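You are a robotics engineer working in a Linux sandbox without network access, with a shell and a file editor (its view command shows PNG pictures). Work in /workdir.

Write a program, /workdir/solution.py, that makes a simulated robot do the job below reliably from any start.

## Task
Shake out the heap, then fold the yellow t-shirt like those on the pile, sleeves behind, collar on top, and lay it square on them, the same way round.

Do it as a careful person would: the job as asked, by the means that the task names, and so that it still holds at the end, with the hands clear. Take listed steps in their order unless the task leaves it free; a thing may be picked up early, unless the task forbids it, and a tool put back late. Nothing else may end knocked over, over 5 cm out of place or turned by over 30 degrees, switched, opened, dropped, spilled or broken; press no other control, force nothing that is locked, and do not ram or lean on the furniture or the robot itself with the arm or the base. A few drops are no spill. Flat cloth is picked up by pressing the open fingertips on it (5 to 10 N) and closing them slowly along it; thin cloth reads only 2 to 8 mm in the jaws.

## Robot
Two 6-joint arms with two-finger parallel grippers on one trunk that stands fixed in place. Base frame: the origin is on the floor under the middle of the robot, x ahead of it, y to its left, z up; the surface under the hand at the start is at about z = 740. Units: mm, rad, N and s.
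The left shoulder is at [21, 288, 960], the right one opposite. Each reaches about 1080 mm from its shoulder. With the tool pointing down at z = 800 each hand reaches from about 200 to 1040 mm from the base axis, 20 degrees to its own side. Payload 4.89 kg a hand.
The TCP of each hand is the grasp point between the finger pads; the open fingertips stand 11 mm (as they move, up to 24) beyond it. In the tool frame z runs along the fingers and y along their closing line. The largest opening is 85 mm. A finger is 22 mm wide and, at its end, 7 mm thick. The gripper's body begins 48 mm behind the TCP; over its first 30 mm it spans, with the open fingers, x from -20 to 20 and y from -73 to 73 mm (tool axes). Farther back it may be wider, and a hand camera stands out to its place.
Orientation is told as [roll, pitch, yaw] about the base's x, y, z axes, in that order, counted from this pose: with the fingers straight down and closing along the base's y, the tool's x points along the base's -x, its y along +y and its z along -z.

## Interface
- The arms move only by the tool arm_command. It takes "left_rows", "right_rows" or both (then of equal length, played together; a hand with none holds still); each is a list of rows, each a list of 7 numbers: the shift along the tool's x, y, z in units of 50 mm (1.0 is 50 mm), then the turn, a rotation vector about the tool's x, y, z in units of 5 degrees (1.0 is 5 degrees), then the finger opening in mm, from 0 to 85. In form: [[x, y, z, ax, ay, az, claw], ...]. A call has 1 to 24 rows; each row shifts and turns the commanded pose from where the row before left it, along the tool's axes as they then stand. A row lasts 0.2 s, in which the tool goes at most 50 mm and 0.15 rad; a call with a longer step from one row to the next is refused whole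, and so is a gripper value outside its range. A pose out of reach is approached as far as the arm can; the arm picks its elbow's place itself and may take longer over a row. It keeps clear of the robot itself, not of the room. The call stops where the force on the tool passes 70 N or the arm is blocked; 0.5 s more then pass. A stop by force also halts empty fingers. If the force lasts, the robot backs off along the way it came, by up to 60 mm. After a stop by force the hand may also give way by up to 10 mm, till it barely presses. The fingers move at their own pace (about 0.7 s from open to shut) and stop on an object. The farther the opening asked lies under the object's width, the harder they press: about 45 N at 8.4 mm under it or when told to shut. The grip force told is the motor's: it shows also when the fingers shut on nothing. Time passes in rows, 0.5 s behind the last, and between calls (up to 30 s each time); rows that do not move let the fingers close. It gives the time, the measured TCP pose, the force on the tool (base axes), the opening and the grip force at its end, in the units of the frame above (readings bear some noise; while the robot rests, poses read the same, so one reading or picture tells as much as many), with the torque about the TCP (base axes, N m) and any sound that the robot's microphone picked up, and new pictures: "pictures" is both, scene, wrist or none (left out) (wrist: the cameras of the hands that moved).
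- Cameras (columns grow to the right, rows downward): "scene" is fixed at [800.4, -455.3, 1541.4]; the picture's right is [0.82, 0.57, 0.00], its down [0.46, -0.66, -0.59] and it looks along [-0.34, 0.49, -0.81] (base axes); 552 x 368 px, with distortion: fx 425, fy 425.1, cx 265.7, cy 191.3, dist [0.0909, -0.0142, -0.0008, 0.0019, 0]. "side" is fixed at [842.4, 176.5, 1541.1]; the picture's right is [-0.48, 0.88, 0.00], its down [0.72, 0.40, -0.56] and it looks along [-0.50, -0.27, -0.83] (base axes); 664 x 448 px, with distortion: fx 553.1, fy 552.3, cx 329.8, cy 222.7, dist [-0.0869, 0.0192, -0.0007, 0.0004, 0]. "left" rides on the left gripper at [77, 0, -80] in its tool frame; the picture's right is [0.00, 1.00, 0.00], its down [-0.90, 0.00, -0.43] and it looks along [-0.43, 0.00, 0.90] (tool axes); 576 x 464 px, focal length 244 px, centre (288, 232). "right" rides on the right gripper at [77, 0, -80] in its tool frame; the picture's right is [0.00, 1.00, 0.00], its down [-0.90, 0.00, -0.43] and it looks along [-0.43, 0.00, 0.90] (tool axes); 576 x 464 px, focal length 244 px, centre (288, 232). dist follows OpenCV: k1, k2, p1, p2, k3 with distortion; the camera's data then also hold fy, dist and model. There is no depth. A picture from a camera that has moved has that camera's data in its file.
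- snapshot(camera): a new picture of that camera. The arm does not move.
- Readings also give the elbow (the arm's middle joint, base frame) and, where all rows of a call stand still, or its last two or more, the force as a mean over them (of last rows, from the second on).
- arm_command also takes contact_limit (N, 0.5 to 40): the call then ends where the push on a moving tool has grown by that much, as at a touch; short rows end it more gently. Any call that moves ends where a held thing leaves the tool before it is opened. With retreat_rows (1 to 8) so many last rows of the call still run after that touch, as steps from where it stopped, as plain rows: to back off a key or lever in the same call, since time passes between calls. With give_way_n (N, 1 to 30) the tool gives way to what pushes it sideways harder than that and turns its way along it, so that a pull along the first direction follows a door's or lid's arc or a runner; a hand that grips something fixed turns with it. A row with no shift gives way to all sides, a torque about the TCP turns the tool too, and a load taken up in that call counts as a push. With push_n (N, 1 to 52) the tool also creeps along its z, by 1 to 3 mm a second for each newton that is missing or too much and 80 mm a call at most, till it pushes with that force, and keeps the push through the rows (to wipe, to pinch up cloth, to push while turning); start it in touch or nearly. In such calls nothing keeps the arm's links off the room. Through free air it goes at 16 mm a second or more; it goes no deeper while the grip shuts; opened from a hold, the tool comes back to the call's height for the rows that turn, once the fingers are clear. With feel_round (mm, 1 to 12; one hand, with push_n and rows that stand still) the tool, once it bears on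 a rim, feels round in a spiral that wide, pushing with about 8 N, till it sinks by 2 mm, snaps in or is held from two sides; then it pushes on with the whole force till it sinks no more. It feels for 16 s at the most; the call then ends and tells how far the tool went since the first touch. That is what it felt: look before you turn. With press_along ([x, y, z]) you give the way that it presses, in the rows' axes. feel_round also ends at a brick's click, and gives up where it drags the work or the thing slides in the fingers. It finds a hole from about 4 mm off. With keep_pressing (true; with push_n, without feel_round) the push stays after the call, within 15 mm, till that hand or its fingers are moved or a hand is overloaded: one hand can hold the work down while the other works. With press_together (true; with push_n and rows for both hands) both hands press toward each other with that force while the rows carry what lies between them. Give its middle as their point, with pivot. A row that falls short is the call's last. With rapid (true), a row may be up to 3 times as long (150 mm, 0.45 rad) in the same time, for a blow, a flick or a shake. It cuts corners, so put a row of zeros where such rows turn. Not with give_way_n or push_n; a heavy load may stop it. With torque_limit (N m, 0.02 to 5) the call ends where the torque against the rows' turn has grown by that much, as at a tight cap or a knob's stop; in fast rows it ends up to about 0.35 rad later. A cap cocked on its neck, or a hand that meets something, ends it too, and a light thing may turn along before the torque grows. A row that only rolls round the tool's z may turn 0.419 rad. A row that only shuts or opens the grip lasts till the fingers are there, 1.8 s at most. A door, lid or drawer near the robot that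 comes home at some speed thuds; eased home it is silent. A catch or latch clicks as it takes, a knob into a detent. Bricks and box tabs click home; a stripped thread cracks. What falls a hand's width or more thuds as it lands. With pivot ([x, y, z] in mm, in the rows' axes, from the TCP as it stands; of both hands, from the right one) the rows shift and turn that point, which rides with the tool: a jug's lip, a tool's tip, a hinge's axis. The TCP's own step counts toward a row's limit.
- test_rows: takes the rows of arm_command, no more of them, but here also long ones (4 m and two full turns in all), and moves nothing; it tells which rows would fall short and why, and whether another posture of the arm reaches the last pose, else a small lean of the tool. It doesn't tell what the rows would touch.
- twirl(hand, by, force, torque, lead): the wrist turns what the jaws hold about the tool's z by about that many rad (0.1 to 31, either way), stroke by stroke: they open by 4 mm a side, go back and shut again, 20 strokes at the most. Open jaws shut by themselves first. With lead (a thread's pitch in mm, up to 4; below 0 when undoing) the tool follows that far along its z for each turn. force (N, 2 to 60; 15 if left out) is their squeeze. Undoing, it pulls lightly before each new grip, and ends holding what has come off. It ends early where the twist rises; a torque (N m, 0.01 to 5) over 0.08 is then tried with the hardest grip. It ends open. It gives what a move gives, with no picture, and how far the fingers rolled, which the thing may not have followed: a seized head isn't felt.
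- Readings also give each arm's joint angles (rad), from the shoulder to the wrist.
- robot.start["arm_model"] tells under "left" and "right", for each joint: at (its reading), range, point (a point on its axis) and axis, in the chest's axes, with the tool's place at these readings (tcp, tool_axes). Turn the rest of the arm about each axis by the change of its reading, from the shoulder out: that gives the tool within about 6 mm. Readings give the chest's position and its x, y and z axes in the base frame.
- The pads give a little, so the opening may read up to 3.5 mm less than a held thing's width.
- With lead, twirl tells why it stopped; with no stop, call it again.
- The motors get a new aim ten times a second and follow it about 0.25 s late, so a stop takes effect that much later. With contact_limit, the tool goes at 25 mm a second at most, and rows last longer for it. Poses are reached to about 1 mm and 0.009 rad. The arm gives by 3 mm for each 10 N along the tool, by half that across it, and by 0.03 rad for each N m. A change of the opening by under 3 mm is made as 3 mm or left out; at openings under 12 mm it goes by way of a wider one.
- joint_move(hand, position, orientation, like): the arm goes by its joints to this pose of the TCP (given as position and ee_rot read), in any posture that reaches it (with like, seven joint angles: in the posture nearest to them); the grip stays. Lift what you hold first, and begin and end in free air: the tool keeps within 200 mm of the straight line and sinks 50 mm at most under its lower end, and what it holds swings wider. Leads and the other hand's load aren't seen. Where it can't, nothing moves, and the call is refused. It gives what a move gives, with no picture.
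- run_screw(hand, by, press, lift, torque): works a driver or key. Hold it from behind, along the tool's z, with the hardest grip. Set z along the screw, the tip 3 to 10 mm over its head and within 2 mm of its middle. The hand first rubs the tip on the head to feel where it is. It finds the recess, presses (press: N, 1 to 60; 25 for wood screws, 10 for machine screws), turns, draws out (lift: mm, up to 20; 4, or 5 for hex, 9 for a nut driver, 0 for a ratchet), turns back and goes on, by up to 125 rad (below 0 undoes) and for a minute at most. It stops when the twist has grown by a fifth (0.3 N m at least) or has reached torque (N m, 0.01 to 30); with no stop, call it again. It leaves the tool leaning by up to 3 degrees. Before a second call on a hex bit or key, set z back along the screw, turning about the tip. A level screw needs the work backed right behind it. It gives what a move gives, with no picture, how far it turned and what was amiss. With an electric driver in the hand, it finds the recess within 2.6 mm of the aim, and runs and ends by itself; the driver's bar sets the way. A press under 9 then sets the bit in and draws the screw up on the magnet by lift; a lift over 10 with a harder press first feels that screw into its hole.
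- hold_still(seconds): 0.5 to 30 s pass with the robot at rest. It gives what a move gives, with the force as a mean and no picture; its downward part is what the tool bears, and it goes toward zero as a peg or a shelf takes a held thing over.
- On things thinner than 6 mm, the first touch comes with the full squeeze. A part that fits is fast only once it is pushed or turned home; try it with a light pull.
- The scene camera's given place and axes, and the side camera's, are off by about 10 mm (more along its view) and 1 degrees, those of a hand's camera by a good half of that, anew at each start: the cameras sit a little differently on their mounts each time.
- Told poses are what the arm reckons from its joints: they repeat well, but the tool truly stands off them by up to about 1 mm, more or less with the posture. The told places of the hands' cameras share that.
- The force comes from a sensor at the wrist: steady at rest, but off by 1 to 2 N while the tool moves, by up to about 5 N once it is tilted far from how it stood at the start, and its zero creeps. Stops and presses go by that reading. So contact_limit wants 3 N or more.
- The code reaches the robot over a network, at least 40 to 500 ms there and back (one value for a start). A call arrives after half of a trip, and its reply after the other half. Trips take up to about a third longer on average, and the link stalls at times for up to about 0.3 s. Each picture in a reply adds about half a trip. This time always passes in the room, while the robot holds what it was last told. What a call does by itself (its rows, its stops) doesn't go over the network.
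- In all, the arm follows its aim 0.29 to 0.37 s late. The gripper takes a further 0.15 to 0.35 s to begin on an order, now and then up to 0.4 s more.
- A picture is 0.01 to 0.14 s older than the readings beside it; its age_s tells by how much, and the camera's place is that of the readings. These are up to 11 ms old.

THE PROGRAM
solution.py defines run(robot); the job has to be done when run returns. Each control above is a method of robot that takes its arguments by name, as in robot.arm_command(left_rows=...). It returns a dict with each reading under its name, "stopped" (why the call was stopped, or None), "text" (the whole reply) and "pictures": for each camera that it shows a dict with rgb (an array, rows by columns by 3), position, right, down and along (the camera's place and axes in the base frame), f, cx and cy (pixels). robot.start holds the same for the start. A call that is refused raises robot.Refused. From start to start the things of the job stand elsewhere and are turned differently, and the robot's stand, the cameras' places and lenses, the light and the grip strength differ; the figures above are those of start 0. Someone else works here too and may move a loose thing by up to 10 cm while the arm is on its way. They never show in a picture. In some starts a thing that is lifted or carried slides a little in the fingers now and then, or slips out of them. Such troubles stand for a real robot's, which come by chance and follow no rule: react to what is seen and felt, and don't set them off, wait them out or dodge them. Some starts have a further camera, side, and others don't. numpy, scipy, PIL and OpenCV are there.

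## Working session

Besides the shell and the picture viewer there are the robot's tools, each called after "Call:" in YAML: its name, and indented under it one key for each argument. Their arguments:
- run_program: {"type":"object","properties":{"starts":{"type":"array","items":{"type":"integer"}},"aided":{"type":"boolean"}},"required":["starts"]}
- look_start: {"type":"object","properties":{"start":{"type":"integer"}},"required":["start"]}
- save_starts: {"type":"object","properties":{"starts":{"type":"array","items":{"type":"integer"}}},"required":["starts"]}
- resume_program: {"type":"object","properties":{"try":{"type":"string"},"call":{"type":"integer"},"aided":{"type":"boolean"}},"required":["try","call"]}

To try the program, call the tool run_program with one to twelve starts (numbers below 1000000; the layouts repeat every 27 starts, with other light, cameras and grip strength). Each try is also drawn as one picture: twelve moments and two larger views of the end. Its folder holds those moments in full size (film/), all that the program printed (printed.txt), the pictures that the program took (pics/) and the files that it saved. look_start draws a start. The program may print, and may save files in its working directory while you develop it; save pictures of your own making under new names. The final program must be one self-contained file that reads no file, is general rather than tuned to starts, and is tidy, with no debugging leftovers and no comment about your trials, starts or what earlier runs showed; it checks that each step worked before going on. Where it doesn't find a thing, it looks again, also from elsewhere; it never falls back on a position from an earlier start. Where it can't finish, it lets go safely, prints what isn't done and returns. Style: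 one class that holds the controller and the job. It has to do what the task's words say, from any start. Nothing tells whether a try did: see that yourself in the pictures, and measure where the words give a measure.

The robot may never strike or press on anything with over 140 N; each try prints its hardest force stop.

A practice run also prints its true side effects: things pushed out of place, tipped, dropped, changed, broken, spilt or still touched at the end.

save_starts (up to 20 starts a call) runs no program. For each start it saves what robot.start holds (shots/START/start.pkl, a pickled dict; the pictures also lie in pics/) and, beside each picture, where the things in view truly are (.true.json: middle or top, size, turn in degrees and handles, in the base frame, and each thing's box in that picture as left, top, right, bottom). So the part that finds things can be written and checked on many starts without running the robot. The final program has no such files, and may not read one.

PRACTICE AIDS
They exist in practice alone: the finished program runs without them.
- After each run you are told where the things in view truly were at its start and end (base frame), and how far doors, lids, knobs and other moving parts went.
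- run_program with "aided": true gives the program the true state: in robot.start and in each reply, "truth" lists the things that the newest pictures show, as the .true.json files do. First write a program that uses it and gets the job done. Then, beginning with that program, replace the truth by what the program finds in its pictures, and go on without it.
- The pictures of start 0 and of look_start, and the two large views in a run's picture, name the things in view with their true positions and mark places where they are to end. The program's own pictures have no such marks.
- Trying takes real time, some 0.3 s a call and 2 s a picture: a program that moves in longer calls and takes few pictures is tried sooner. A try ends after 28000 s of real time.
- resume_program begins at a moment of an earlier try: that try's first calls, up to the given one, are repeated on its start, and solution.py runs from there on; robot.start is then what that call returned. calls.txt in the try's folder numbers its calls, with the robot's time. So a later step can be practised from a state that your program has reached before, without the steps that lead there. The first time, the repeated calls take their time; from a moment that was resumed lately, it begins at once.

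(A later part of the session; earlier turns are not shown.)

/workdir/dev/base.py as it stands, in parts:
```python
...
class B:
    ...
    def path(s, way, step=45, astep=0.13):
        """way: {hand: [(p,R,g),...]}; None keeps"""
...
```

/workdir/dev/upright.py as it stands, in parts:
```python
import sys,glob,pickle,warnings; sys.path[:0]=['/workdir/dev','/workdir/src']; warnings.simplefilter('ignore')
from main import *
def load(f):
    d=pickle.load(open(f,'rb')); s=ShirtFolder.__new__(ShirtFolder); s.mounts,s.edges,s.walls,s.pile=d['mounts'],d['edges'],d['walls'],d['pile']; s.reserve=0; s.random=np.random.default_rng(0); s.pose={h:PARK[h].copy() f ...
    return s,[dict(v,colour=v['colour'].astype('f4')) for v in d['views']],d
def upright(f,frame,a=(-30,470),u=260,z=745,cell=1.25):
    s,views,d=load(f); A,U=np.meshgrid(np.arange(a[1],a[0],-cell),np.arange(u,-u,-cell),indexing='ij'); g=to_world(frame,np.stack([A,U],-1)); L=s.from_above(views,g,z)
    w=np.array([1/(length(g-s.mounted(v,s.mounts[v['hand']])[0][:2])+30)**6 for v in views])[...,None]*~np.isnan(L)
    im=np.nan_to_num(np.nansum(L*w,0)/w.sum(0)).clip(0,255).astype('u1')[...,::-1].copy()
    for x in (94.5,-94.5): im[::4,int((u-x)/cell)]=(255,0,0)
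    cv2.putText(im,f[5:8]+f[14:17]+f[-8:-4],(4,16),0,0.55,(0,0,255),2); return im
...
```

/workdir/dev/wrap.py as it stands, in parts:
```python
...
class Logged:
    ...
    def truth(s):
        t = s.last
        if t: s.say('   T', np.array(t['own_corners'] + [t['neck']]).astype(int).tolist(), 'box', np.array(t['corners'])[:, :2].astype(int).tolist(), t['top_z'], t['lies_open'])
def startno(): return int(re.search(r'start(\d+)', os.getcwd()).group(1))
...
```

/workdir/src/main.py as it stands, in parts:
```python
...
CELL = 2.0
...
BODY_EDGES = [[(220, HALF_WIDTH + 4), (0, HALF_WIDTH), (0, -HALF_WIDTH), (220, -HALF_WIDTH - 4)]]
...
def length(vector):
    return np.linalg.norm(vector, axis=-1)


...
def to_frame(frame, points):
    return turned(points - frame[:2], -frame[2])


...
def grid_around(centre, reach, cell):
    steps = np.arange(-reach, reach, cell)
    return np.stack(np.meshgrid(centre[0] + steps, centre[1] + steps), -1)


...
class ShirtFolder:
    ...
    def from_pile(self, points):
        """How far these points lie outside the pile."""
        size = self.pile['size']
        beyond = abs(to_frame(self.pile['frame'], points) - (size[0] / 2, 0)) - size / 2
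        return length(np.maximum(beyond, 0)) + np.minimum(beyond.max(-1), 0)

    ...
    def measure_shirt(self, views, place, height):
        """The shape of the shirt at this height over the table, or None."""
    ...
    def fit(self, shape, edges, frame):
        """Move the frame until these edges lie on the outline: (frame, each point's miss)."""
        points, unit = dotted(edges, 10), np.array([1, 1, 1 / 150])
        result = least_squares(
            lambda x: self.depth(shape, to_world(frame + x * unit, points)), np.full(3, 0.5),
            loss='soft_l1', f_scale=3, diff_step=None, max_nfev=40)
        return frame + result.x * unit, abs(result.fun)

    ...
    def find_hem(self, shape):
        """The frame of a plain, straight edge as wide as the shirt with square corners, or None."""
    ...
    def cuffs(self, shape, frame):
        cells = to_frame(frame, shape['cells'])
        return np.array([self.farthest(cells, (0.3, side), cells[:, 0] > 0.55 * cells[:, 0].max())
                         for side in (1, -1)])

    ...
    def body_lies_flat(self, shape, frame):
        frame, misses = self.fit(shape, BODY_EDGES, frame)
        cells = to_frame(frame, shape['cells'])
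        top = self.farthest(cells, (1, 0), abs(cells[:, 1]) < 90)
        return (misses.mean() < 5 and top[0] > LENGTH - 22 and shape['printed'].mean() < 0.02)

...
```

View /workdir/tmp/v.jpg

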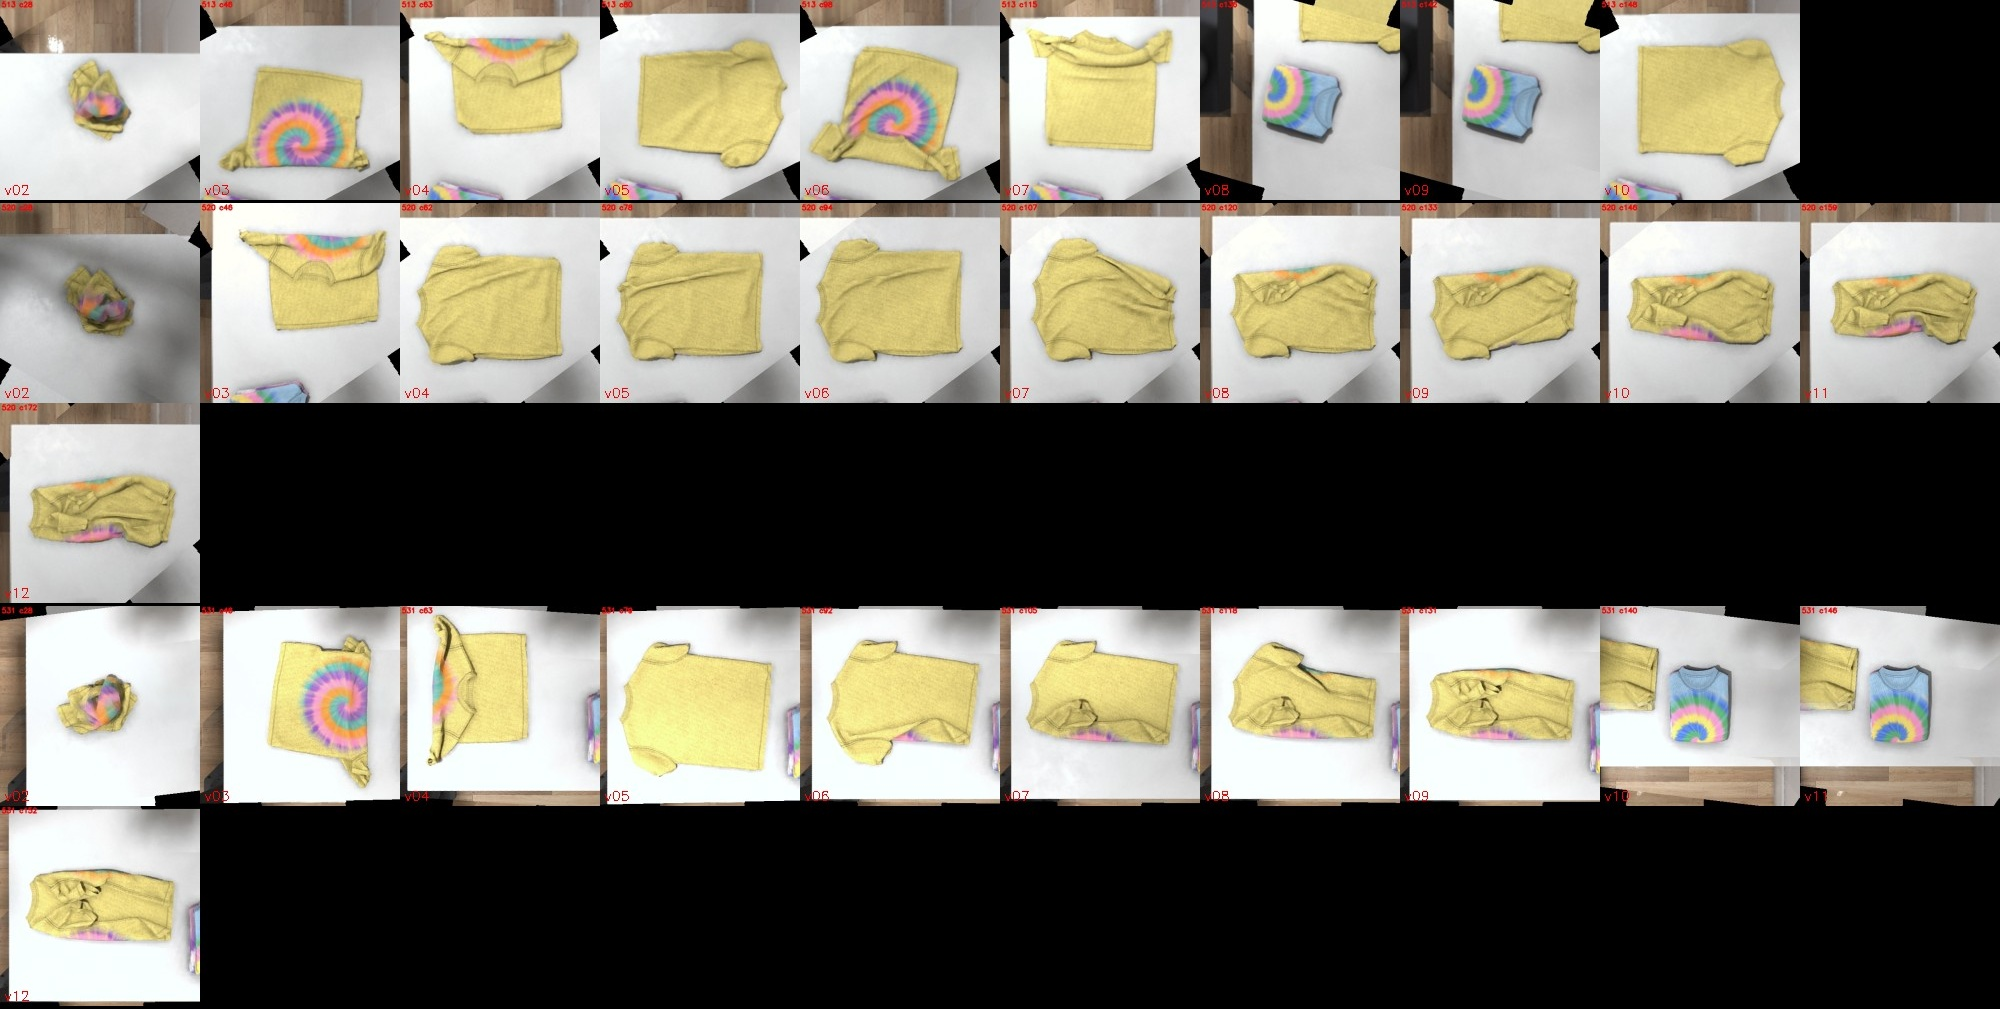

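```bash
cd /workdir; cat > tmp/d6.py <<'E'
import sys; sys.path.insert(0,'/workdir/dev')
from upright import *
np.set_printoptions(precision=1,suppress=True,linewidth=200)
out=[]
for f in sorted(glob.glob('runs/04[0-3]_*/v*.pkl')):
    D=pickle.load(open(f,'rb')); t=D['truth']
    if not t or t['lies_open']<0.84 or not D['pile']: continue
    s,views,D=load(f)
    if s.from_pile(D['place'])<0: continue
    sh=s.measure_shirt(views,D['place'],3)
    if sh is None or length((sh['cells'].min(0)+sh['cells'].max(0))/2-D['place'])>90 or sh['printed'].mean()>0.02: continue
    fr=s.find_hem(sh)
    if fr is None: continue
    flat=s.body_lies_flat(sh,fr); fr,miss=s.fit(sh,BODY_EDGES,fr)
    cells=to_frame(fr,sh['cells']); w=[np.ptp(cells[abs(cells[:,0]-a)<6,1]) for a in (30,120,210)]
    top=cells[cells[:,0]>cells[:,0].max()-22]; neck=(top[:,1].min()+top[:,1].max())/2
    L=np.log(np.nan_to_num(sh['colour'],nan=100).sum(2)+10); band=ndimage.gaussian_filter(L,2)-ndimage.gaussian_filter(L,6)
    g=to_frame(fr,grid_around(D['place'],440,CELL)); m=(sh['depth']>32)&(abs(g[...,1])<105)&(g[...,0]<385)
    out.append((f,fr,flat,t['lies_open'],miss.mean(),w,neck,band[m].std()*1000,np.percentile(abs(band[m]),98)*1000,s.cuffs(sh,fr)[:,1]))
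out.sort(key=lambda o:o[7]); pickle.dump(out,open('tmp/flat.pkl','wb'))
for o in out: print(o[0][5:],o[2],o[3],round(o[4],1),np.array(o[5]).round(),round(o[6]),round(o[7],1),round(o[8],1),o[9].round())
ims=[]
for o in out[-24:]:
    im=upright(o[0],o[1],u=220,cell=1.8); cv2.putText(im,f'{o[7]:.1f} {o[2]}',(4,270),0,0.55,(0,0,255),2); ims.append(im)
cv2.imwrite('tmp/v.jpg',np.vstack([np.hstack(ims[i:i+8]) for i in range(0,24,8)]))
E
python3 tmp/d6.py
```

```text
043_start531/v05.pkl True 0.94 4.3 [322. 324. 326.] 8 5.7 13.3 [ 201. -191.]
041_start441/v04.pkl True 0.96 4.5 [325. 322. 325.] 2 6.5 14.9 [ 185. -200.]
041_start452/v04.pkl True 0.97 4.1 [324. 325. 325.] 12 7.1 16.2 [ 214. -220.]
043_start514/v05.pkl True 0.93 3.0 [317. 320. 321.] 13 7.2 16.4 [ 184. -203.]
041_start436/v05.pkl True 0.94 2.3 [315. 317. 325.] 3 7.2 16.3 [ 188. -188.]
040_start409/v06.pkl True 0.96 3.2 [333. 320. 322.] 22 7.2 16.5 [ 211. -199.]
040_start409/v07.pkl True 0.96 3.3 [322. 320. 323.] 15 7.3 16.5 [ 206. -201.]
040_start423/v05.pkl True 0.93 4.1 [320. 324. 324.] 3 7.3 16.4 [ 182. -183.]
042_start495/v04.pkl True 0.96 3.6 [320. 322. 324.] 10 7.3 16.8 [ 195. -212.]
041_start453/v07.pkl True 0.96 4.0 [323. 322. 323.] 4 7.4 16.6 [ 196. -218.]
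040_start415/v05.pkl True 0.96 4.3 [331. 324. 323.] 9 7.4 17.2 [ 197. -209.]
042_start505/v05.pkl True 0.91 1.7 [311. 313. 318.] 13 7.5 17.9 [ 179. -195.]
041_start453/v05.pkl True 0.95 2.2 [315. 316. 322.] 8 7.5 17.4 [ 190. -229.]
041_start464/v05.pkl True 0.94 2.9 [320. 318. 321.] 7 7.6 17.9 [ 182. -195.]
042_start488/v05.pkl True 0.94 3.3 [321. 320. 321.] 14 7.7 17.7 [ 207. -184.]
042_start490/v05.pkl True 0.97 3.2 [326. 320. 323.] 2 7.7 17.8 [ 248. -193.]
042_start507/v04.pkl True 0.94 3.3 [319. 320. 321.] 4 7.7 17.5 [ 186. -203.]
043_start518/v05.pkl True 0.94 3.6 [323. 323. 323.] 5 7.7 19.9 [ 190. -197.]
041_start437/v05.pkl True 0.94 3.3 [319. 320. 321.] 13 7.8 18.3 [ 193. -192.]
042_start491/v05.pkl True 0.95 2.6 [315. 319. 322.] 9 7.8 17.7 [ 184. -187.]
043_start522/v05.pkl True 0.95 4.4 [326. 323. 327.] 4 7.8 17.6 [ 194. -199.]
040_start426/v05.pkl True 0.96 3.7 [321. 321. 325.] 7 7.8 17.9 [ 191. -199.]
043_start513/v10.pkl True 0.92 3.2 [316. 320. 324.] 4 7.9 17.7 [ 176. -185.]
041_start450/v06.pkl False 0.94 5.0 [326. 327. 325.] -16 8.1 19.2 [ 218. -213.]
041_start450/v07.pkl True 0.95 4.5 [327. 323. 324.] -7 8.1 18.8 [ 212. -205.]
040_start412/v04.pkl True 0.93 3.9 [316. 322. 322.] 0 8.2 19.8 [ 190. -205.]
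043_start531/v18.pkl True 0.92 2.8 [315. 315. 320.] 14 8.3 19.6 [ 195. -199.]
042_start494/v07.pkl True 0.93 2.4 [314. 318. 320.] -3 8.3 19.9 [ 179. -207.]
043_start521/v04.pkl True 0.94 3.8 [318. 320. 322.] 6 8.4 19.1 [ 189. -210.]
043_start519/v05.pkl True 0.92 1.9 [304. 310. 312.] 12 9.0 23.0 [ 188. -212.]
043_start516/v16.pkl True 0.91 1.8 [315. 313. 313.] -19 9.1 21.4 [ 249. -190.]
040_start409/v05.pkl True 0.95 2.9 [320. 319. 320.] 26 9.1 24.8 [ 217. -197.]
042_start504/v05.pkl True 0.94 2.9 [316. 320. 321.] 9 9.1 22.4 [ 195. -206.]
041_start434/v07.pkl True 0.94 4.1 [322. 323. 324.] -7 9.1 22.1 [ 230. -220.]
043_start516/v05.pkl True 0.93 2.7 [318. 316. 322.] 10 9.1 23.7 [ 194. -185.]
043_start523/v19.pkl True 0.93 2.6 [316. 319. 318.] 4 9.1 22.4 [ 186. -190.]
040_start427/v05.pkl True 0.94 2.1 [314. 317. 319.] 8 9.3 23.2 [ 191. -189.]
042_start486/v05.pkl True 0.94 3.6 [314. 320. 324.] 4 9.9 26.1 [ 180. -194.]
041_start434/v05.pkl True 0.9 4.8 [320. 321. 323.] 6 10.0 25.2 [ 204. -196.]
043_start525/v05.pkl True 0.91 2.4 [318. 316. 318.] 7 10.1 28.6 [ 180. -182.]
040_start424/v05.pkl True 0.92 2.7 [318. 316. 318.] 7 10.2 29.1 [ 182. -194.]
042_start499/v05.pkl True 0.91 1.9 [310. 315. 318.] 7 10.6 28.6 [ 177. -200.]
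043_start523/v06.pkl True 0.93 2.5 [316. 319. 319.] 10 10.8 30.7 [ 187. -207.]
043_start526/v06.pkl True 0.93 2.5 [318. 318. 319.] 12 11.4 28.8 [ 188. -186.]
043_start520/v19.pkl True 0.91 3.1 [309. 321. 321.] 23 11.9 35.5 [ 193. -190.]
041_start432/v05.pkl True 0.92 1.6 [313. 313. 319.] 6 13.0 40.3 [ 184. -198.]
041_start445/v05.pkl True 0.95 2.4 [303. 315. 319.] 7 14.4 41.8 [ 194. -241.]
040_start418/v04.pkl True 0.95 1.9 [315. 316. 318.] 18 16.5 51.5 [ 243. -215.]
042_start487/v06.pkl True 0.88 1.4 [310. 311. 315.] 7 18.5 54.0 [ 184. -179.]
041_start459/v05.pkl True 0.87 2.3 [310. 310. 316.] 5 19.4 63.5 [ 191. -172.]
040_start407/v04.pkl True 0.95 1.0 [314. 312. 314.] 11 20.4 62.8 [ 215. -227.]
041_start445/v04.pkl True 0.94 1.2 [305. 311. 318.] 12 20.5 62.6 [ 234. -195.]
042_start510/v04.pkl True 0.91 3.8 [312. 304. 302.] 7 22.0 73.0 [ 196. -225.]
041_start444/v05.pkl True 0.88 5.0 [305. 301. 295.] 15 22.3 68.9 [ 194. -197.]
043_start520/v04.pkl True 0.86 3.2 [298. 308. 308.] 8 23.1 70.9 [ 166. -180.]
043_start520/v06.pkl True 0.88 2.6 [304. 314. 310.] 8 23.5 79.9 [ 172. -185.]
041_start459/v04.pkl True 0.92 3.2 [306. 304. 306.] 9 23.6 64.0 [ 211. -222.]
040_start405/v05.pkl True 0.9 2.0 [310. 310. 304.] 15 25.3 80.1 [ 227. -180.]
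041_start444/v04.pkl True 0.9 3.5 [306. 304. 304.] 17 26.1 79.6 [ 227. -193.]
040_start410/v05.pkl True 0.95 3.5 [299. 303. 306.] 12 26.3 79.1 [ 229. -226.]
040_start417/v04.pkl True 0.92 1.6 [311. 311. 311.] 8 28.9 79.2 [ 191. -228.]
040_start405/v04.pkl True 0.87 3.4 [310. 302. 298.] 19 29.2 91.7 [ 222. -171.]
043_start520/v05.pkl True 0.87 2.8 [300. 310. 304.] 14 35.3 131.8 [ 169. -172.]
```

View /workdir/tmp/v.jpg

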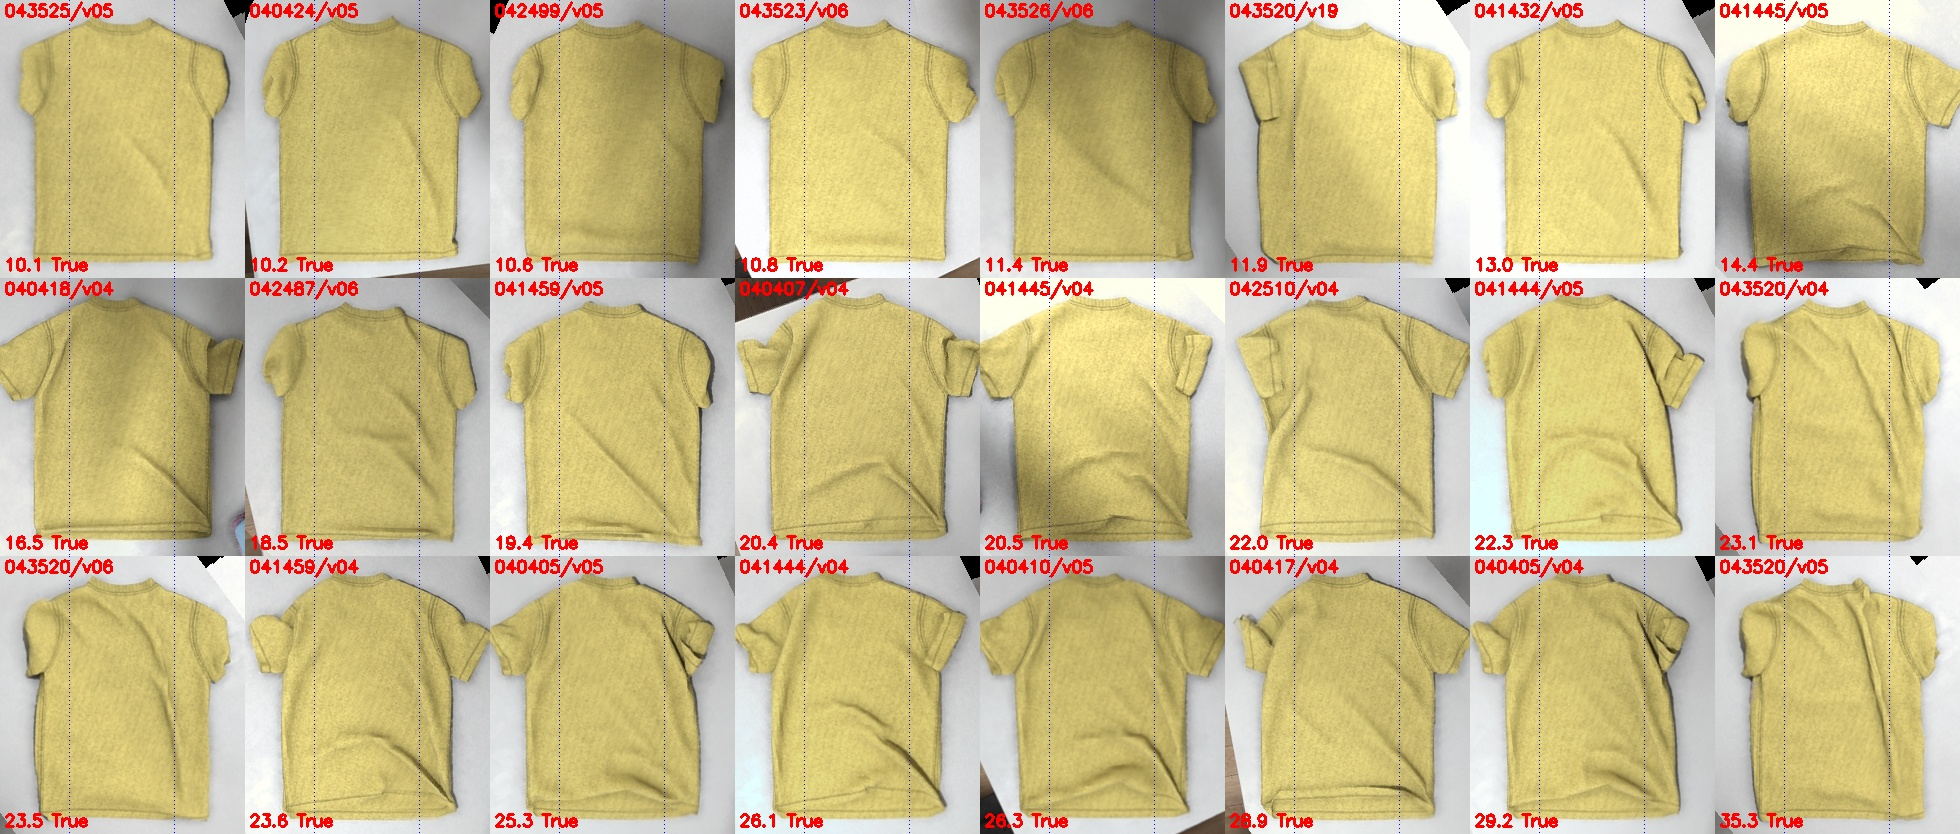

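```bash
cd /workdir; wc -l src/main.py; sed -n 1,420p src/main.py
```

```text
1425 src/main.py
"""Shake out a heaped T-shirt, fold it, and lay it on the pile of folded shirts.

Lengths are in mm and angles in rad.
A pose is [x, y, z, yaw, lean x, lean y, opening], told for the tips of the shut fingers.
A station is a pose with an eighth number: how far the hand may lean from it to stay in reach.
A track is the list of stations that one hand goes through.
A frame is [x, y, heading]; a shirt's frame lies mid-hem (or mid-fold) and heads for the collar.
A grip on the folded shirt is (hand, side of the corner, skew of the fingers, roll of the hand).
A stage is a frame of the folded shirt, then the hand's way back, its height and its opening.
"""
import itertools
import warnings

import cv2
import numpy as np
from scipy import ndimage
from scipy.optimize import least_squares
from scipy.spatial.distance import cdist
from scipy.spatial.transform import Rotation

HANDS = ('left', 'right')
SIDE = {'left': 1, 'right': -1}
BASE = {hand: np.array([60.0, 420.0 * SIDE[hand], 960.0]) for hand in HANDS}
PARK = {hand: np.array([430.0, 560.0 * SIDE[hand], 1060, 0, 0, 0, 85]) for hand in HANDS}
UP = np.array([0.0, 0.0, 1.0])
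POINTING_DOWN = np.diag([-1.0, 1.0, -1.0])
FINGERTIP = 24.0
HAND_BALLS = np.array([
    (0, 0, -16, 24), (0, 0, -49, 32), (0, 35, -84, 30), (0, -35, -84, 30), (77, 0, -109, 28),
    (-48, 0, -124, 26), (0, 0, -124, 44), (0, 0, -164, 44), (0, 0, -214, 46), (0, 0, -266, 48),
    (0, 0, -314, 46)], float)
LEANS = np.array([(0.0, 0.0)] + [
    (size * np.cos(turn), size * np.sin(turn))
    for size, count in ((0.2, 8), (0.4, 8), (0.6, 12), (0.85, 12), (1.1, 12))
    for turn in np.arange(count) * 2 * np.pi / count])
HARMLESS_STOPS = ('left the tool', 'as was asked', 'near the other arm')
PRESSED, LANDING, FREE = 0.0, 0.45, 1.0
FINGERS_IN_PICTURE = np.array([
    (0, 335), (90, 325), (145, 262), (230, 262), (240, 330), (228, 392), (348, 392), (336, 330),
    (346, 262), (431, 262), (486, 325), (576, 335), (576, 464), (0, 464)])

TABLE = 740.0
CRUISE = 140.0
CELL = 2.0
YELLOW, BLUE = 54, 210
PALE_BAND = cv2.getStructuringElement(cv2.MORPH_ELLIPSE, (13, 13))

HALF_WIDTH = 154.0
LENGTH = 436.0
HEM_CORNER = np.array([18.0, HALF_WIDTH])
CUFF = np.array([320.0, 210.0])
SHOULDERS = np.array([(LENGTH - 22, 74), (LENGTH - 22, -74)])
HEM_EDGES = [[(110, HALF_WIDTH), (0, HALF_WIDTH), (0, -HALF_WIDTH), (110, -HALF_WIDTH)]]
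BODY_EDGES = [[(220, HALF_WIDTH + 4), (0, HALF_WIDTH), (0, -HALF_WIDTH), (220, -HALF_WIDTH - 4)]]
FLAT_OUTLINE = [(0, HALF_WIDTH), CUFF, (LENGTH, 50), (LENGTH, -50), CUFF * (1, -1), (0, -HALF_WIDTH)]

JAW = 36.0
CORNER_INSET = 18.0
HEM_INSET = -2.0
HEM_HOLD = 14.0
CUFF_INSET = 8.0
SLEEVE_SLACK = 30.0
HEM_SLACK = 18.0
SHOULDER_INSET = 10.0
SHOULDER_HOLD = 19.0
SHOULDER_BEYOND = 18.0
CUFF_SPAN = 400.0
ARC = ((0.15, 0.33), (0.5, 0.42), (0.85, 0.24))
SWEEP = 45.0
SHOULDER_SWEEP = 34.0
LAND_LEAN = 0.4
SOLO_COST = 8.0
JUT = 17.0
TOLERANCE = 24.0
RESERVE = 12.0
SLIDE_COST = 5.0
SLIDE_PUSH = 3.5
PUSH_COST = 6.0
SKEW_COST = 3.0
SCOOP_JAW = 46.0
SCOOP_LEAN = 0.8
SCOOP_RUN = 50.0
SCOOP_INSET = 27.0
SCOOP_SKEWS = (0.6, 0.9, 0.3, 1.2, 0.0, 1.5, -0.3, -0.6, -0.9)
SLANTS = np.array([(SCOOP_LEAN + more, aside) for more in (0, 0.15, 0.3, -0.15, -0.3, -0.45, -0.6)
                   for aside in (0, 0.12, -0.12, 0.25, -0.25, 0.4, -0.4)])
DIAGONALS = {1: np.array([203.0, -207.0]), -1: np.array([247.0, 155.0])}
CORNER_COSTS = {1: 2.0, -1: 0.0}
CLIMB = ((1.08, 25), (0.85, 70), (0.6, 90), (0.35, 93), (0.16, 78), (0.05, 44), (0, 22))
RETREAT = ((0, 28), (26, 28), (52, 28), (56, 120))
MAX_ATTEMPTS = 4
MAX_LAYS = 8
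MAX_PINCHES = 4
PINCH_TRIES = 3
SHAKES = 3
SETTLE = 2.0


def wrap(angle):
    return (angle + np.pi) % (2 * np.pi) - np.pi


def heading(vector):
    return np.arctan2(vector[..., 1], vector[..., 0])


def direction(angle):
    return np.stack([np.cos(angle), np.sin(angle)], -1)


def length(vector):
    return np.linalg.norm(vector, axis=-1)


def turned(points, angle):
    x, y = np.moveaxis(np.asarray(points, float), -1, 0)
    cos, sin = np.cos(angle), np.sin(angle)
    return np.stack([x * cos - y * sin, x * sin + y * cos], -1)


def to_world(frame, points):
    return frame[..., :2] + turned(points, frame[..., 2])


def to_frame(frame, points):
    return turned(points - frame[:2], -frame[2])


def dotted(lines, spacing):
    """Points about `spacing` apart along each of these polylines."""
    pieces = [np.linspace(a, b, int(length(b - a) / spacing) + 1, endpoint=False)
              for line in lines for a, b in zip(np.array(line[:-1]), np.array(line[1:]))]
    return np.vstack(pieces)


def grid_around(centre, reach, cell):
    steps = np.arange(-reach, reach, cell)
    return np.stack(np.meshgrid(centre[0] + steps, centre[1] + steps), -1)


def leaning(lean):
    return Rotation.from_rotvec(np.c_[lean[:, 1], -lean[:, 0], np.zeros(len(lean))])


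def tool_axes(poses):
    yaw = Rotation.from_rotvec(np.outer(poses[:, 3], UP))
    return (leaning(poses[:, 4:6]) * yaw).as_matrix() @ POINTING_DOWN


def finger_dip(poses):
    """How much lower than the pose's point a leaning hand's half-open fingers reach."""
    return abs(tool_axes(poses)[:, 2, :2]) @ (11, 18)


class ShirtFolder:
    """Drives the two arms and does the job."""

    def __init__(self, robot):
        self.robot = robot
        self.state = robot.start
        self.pose = {hand: PARK[hand].copy() for hand in HANDS}
        self.mounts = {hand: np.zeros(6) for hand in HANDS}
        self.edges = np.zeros((0, 3))
        self.walls = np.zeros((0, 3))
        self.pile = None
        self.shirt_place = None
        self.reserve = 0
        self.random = np.random.default_rng(0)
        self.read_poses()

    # ------------------------------------------------------------------ the arms and their room

    def arm(self, hand, poses):
        """For each pose: the arm's margin to its limits and the room, and balls that cover it."""
        base, side = BASE[hand], SIDE[hand]
        axes = tool_axes(poses)
        wrist = poses[:, :3] - (242 + FINGERTIP) * axes[:, :, 2]
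        away = (wrist - base)[:, :2]
        swing = heading(away) + side * np.arcsin(np.minimum(134 / length(away), 1))
        outward = np.c_[direction(swing), np.zeros(len(poses))]
        across = np.cross(UP, outward)
        link = np.cross(axes[:, :, 2], across)
        link /= length(link)[:, None]
        joint = wrist - 100 * link
        radius, rise = ((joint - base) * outward).sum(1), joint[:, 2] - base[2]
        span = np.hypot(radius, rise)
        bend = np.arccos(np.clip((425 ** 2 + span ** 2 - 392 ** 2) / (850 * span), -1, 1))
        pitch = (np.arctan2(rise, radius) + bend)[:, None]
        upper = 425 * (np.cos(pitch) * outward + np.sin(pitch) * UP)
        offset = side * across
        forearm, elbow = joint + 127 * offset, base + upper - 7 * offset
        centres = [poses[:, :3] + axes @ ball[:3] for ball in HAND_BALLS]
        centres += [joint, joint - 45 * link, joint + 63 * offset, forearm, forearm + 35 * offset]
        centres += [forearm + (elbow - forearm) * part for part in (0.2, 0.4, 0.6, 0.8, 1)]
        centres += [base - 138 * offset + upper * part for part in (0, 0.2, 0.4, 0.6, 0.8, 1)]
        sizes = np.r_[HAND_BALLS[:, 3], 48, 46, 46, 50, 48, 50, 54, 60, 60, 70, 90, 78, 72, 80, 92, 96]
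        centres = np.stack(centres, 1)
        near, size = centres[:, :16], sizes[:16]
        roll = np.arctan2((axes[:, :, 1] * link).sum(1), -(axes[:, :, 0] * link).sum(1))
        margins = [
            802 - span, span - 215, radius - 178, 100 * (2.9 - abs(roll)),
            100 * (3.3 - abs(poses[:, 3] - swing)),
            (near[..., 0] - size - np.where(near[..., 2] < 900, 170, 65)).min(1),
            2 * (near[..., 2] - size - TABLE)[:, 2:].min(1)]
        if self.pile:
            clear = np.maximum(near[..., 2] - self.pile['top'], self.from_pile(near[..., :2]))
            margins.append(2 * (clear - size).min(1))
        for wall in self.walls:
            margins.append((wall[2] - 25 - centres[..., :2] @ wall[:2] - sizes).min(1))
        return np.min(margins, 0), np.dstack([centres, np.tile(sizes, (len(poses), 1))])

    @staticmethod
    def gaps(balls, others):
        """The clearance between each posture of one arm and each posture of the other."""
        a, b = balls.reshape(-1, 4), others.reshape(-1, 4)
        gaps = cdist(a[:, :3], b[:, :3]) - a[:, 3:] - b[:, 3]
        return gaps.reshape(len(balls), -1, len(others), others.shape[1]).min((1, 3))

    def margin(self, paths, rest):
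        """The least margin along these paths, while a hand with none stays at its rest."""
        count = len(next(iter(paths.values())))
        (margins, left), (others, right) = [
            self.arm(hand, paths.get(hand, np.tile(rest[hand], (count, 1)))) for hand in HANDS]
        apart = length(left[:, :, None, :3] - right[:, None, :, :3])
        gaps = apart - left[:, :, None, 3] - right[:, None, :, 3]
        return min(margins.min(), others.min(), gaps.min())

    def is_clear(self, plan):
        """Whether the plan is safe also between its stations, with an idle hand parked."""
        paths = {hand: np.linspace(poses[:-1], poses[1:], 4).reshape(-1, 7)
                 for hand, poses in plan.items()}
        return self.margin(paths, PARK) > -9

    def from_edges(self, points):
        """How far these points lie inside the table's edges."""
        return (self.edges[:, 2] - points @ self.edges[:, :2].T).min(-1)

    def from_pile(self, points):
        """How far these points lie outside the pile."""
        size = self.pile['size']
        beyond = abs(to_frame(self.pile['frame'], points) - (size[0] / 2, 0)) - size / 2
        return length(np.maximum(beyond, 0)) + np.minimum(beyond.max(-1), 0)

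    # ------------------------------------------------------------------ moving

    def read_poses(self):
        """Take the commanded poses from the readings."""
        for hand in HANDS:
            turn = Rotation.from_euler('xyz', self.state[hand + '_ee_rot'])
            fingers = -turn.apply(UP)
            tip = np.array(self.state[hand + '_position']) + FINGERTIP * fingers
            lean = fingers[:2] / np.sinc(np.arccos(min(-fingers[2], 1)) / np.pi)
            yaw = heading((leaning(lean[None]).inv() * turn).apply((1, 0, 0))[0])
            before = self.pose[hand][3]
            self.pose[hand] = np.r_[tip, before + wrap(yaw - before), lean, self.pose[hand][6]]

    def holds(self, hand):
        return self.pose[hand][6] == 0 and 0.9 < self.state[hand + '_finger_gap'] < 40

    def command(self, paths, **options):
        """One call with a row for each pose. Tells whether it ran to its end."""
        for hand, path in paths.items():
            poses = np.vstack([self.pose[hand], path])
            axes = tool_axes(poses)
            back = axes[:-1].transpose(0, 2, 1)
            shifts = back @ np.diff(poses[:, :3] - FINGERTIP * axes[:, :, 2], axis=0)[..., None]
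            turns = Rotation.from_matrix(back @ axes[1:]).as_rotvec()
            rows = np.c_[shifts[..., 0] / 50, np.degrees(turns) / 5, path[:, 6]]
            options[hand + '_rows'] = rows.tolist()
        self.state = self.robot.arm_command(**options)
        self.pose.update({hand: path[-1].copy() for hand, path in paths.items()})
        stopped = self.state['stopped'] or ''
        if not stopped and 'out of reach' not in self.state['text']:
            return True
        self.read_poses()
        if stopped and not any(words in stopped for words in HARMLESS_STOPS):
            raise RuntimeError(stopped)
        return False

    def in_rows(self, ways, step, turn):
        """Cut the hands' ways into rows that they play together."""
        ways = {hand: np.vstack([self.pose[hand], np.array(way)[:, :7]])
                for hand, way in ways.items()}
        moves = np.array([np.diff(way, axis=0) for way in ways.values()])
        turns = abs(moves[..., 3]) + length(moves[..., 4:6])
        counts = np.maximum(length(moves[..., :3]) / step, turns / turn).max(0).astype(int) + 1
        paths = {}
        for hand, way in ways.items():
            paths[hand] = np.vstack([np.linspace(np.r_[a[:6], b[6]], b, count + 1)[1:]
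                                     for a, b, count in zip(way, way[1:], counts)])
        return paths

    def glide(self, ways, step=40, turn=0.14, **options):
        """Go through these poses. If cloth slips out on the way, the hands go on without it."""
        paths = self.in_rows(ways, step, turn)
        now = self.margin({'left': self.pose['left'][None]}, self.pose)
        if self.margin(paths, self.pose) < min(-16, now - 2):
            raise RuntimeError('the way is not clear')
        setbacks = 0
        while len(next(iter(paths.values()))):
            part = {hand: path[:24] for hand, path in paths.items()}
            if self.command(part, **options):
                paths = {hand: path[24:] for hand, path in paths.items()}
                continue
            if 'contact_limit' in options:
                return
            off = sum(length(part[hand][:, :3] - self.pose[hand][:3]) for hand in part)
            rest = {hand: path[off.argmin():] for hand, path in paths.items()}
            setbacks += 1
            if all(length(path[-1, :3] - self.pose[hand][:3]) < 3 * setbacks
                   for hand, path in paths.items()):
                return
            if setbacks > 6:
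                raise RuntimeError('a pose was out of reach')
            if setbacks > 1:
                for hand, path in rest.items():
                    aside = self.pose[hand].copy()
                    aside[:4] += self.random.uniform((-15, -15, 0, -0.2), (15, 15, 20, 0.2))
                    rest[hand] = np.vstack([aside, path])
            paths = self.in_rows(rest, step, turn)

    @staticmethod
    def swing(hand, start, end):
        """Poses on an arc round the arm's base."""
        base, ends = BASE[hand][:2], []
        for pose in (start, end):
            angle = heading(pose[:2] - base)
            ends.append(np.r_[length(pose[:2] - base), angle, pose[2:4], turned(pose[4:6], -angle)])
        way = np.linspace(*ends, 13)[1:]
        return np.c_[base + way[:, :1] * direction(way[:, 1]), way[:, 2:4],
                     turned(way[:, 4:6], way[:, 1]), np.full(len(way), end[6])]

    def routes(self, goal):
        """Routes for both hands: straight, by turns, by way of parking, then by random detours."""
        now = dict(self.pose)
        yield [now, goal]
        for hand in HANDS:
            yield [now, {**now, hand: goal[hand]}, goal]
        for first, second in itertools.product(HANDS, HANDS):
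            yield [now, {**now, first: PARK[first]}, PARK, {**PARK, second: goal[second]}, goal]
        for _ in range(150):
            via = {}
            for hand in HANDS:
                via[hand] = self.swing(hand, now[hand], goal[hand])[self.random.integers(12)]
                via[hand][:6] += self.random.uniform(-1, 1, 6) * (120, 120, 0, 0.5, 0.3, 0.3)
                via[hand][2] += self.random.uniform(0, 150)
            yield [now, via, goal]

    def travel(self, goals):
        """Take the empty hands to these poses. A hand with no goal parks."""
        best = (-np.inf, None)
        for route in self.routes({**PARK, **{hand: pose[:7] for hand, pose in goals.items()}}):
            legs = [{hand: self.swing(hand, a[hand], b[hand]) for hand in HANDS}
                    for a, b in zip(route, route[1:])]
            margin = min(self.margin(leg, PARK) for leg in legs)
            if margin > best[0] + 2:
                best = (margin, legs)
            if margin > -3:
                break
        for leg in best[1]:
            size = max(length((way[-1] - self.pose[hand])[:6] * (1, 1, 1, 250, 250, 250))
                       for hand, way in leg.items())
            every = 1 if size > 700 else 2 if size > 300 else 4
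            self.glide({hand: way[every - 1::every] for hand, way in leg.items()}, 90, 0.35,
                       rapid=True)

    def pinch(self, plan):
        """Go to the plan's first stations and pinch up the cloth at its second ones."""
        self.travel({hand: track[0] for hand, track in plan.items()})
        empty = {hand: track[[0, 1]] for hand, track in plan.items()}
        for _ in range(PINCH_TRIES):
            self.glide(empty)
            rows = {hand: np.tile(self.pose[hand], (4, 1)) for hand in empty}
            for path in rows.values():
                path[-1, 6] = 0
            self.command(rows, push_n=7)
            self.read_poses()
            for hand in plan:
                self.pose[hand][2] -= 2
            empty = {hand: np.array([self.pose[hand], plan[hand][1], plan[hand][1], plan[hand][1]])
                     for hand in plan if not self.holds(hand)}
            if not empty:
                return True
            for way in empty.values():
                way[:3, 2] += 20
        self.glide({hand: [np.r_[self.pose[hand][:6], JAW]] for hand in plan})
        self.glide({hand: track[:1] for hand, track in plan.items()})
        return False

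    def set_down(self, plan, step=35):
        """Carry the cloth through the plan; its last two stations wipe the held edge flat."""
        self.glide({hand: track[:-2] for hand, track in plan.items()}, step)
        held = all(self.holds(hand) for hand in plan)
        self.glide({hand: [np.r_[track[-3, :6], track[-2, 6]]] for hand, track in plan.items()})
        self.glide({hand: track[-2:-1] for hand, track in plan.items()}, 15)
        self.glide({hand: track[-1:] for hand, track in plan.items()})
        return held

    def slide(self, plan):
        """Press the fingertips on the cloth and take it along over the table."""
        self.travel({hand: track[0] for hand, track in plan.items()})
        self.glide({hand: track[1:2] for hand, track in plan.items()})
        paths = self.in_rows({hand: track[[1, 1, 1, 1, 2, 3, 4, 5]] for hand, track in plan.items()},
                             30, 0.14)
        self.command({hand: path[:24] for hand, path in paths.items()}, push_n=SLIDE_PUSH)
        self.read_poses()
        self.glide({hand: track[-1:] for hand, track in plan.items()})

    def let_go(self):
        """Lower whatever is held, open the hands and lift them clear."""
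        self.read_poses()
        for opening, height in ((None, CRUISE), (JAW, None), (JAW, CRUISE)):
            ways = {}
            for hand in HANDS:
                pose = self.pose[hand].copy()
                if opening is None and self.holds(hand):
                    pose[2] = min(pose[2], TABLE + height)
                elif opening and height:
                    pose[2] = max(pose[2], TABLE + height)
                elif opening:
```

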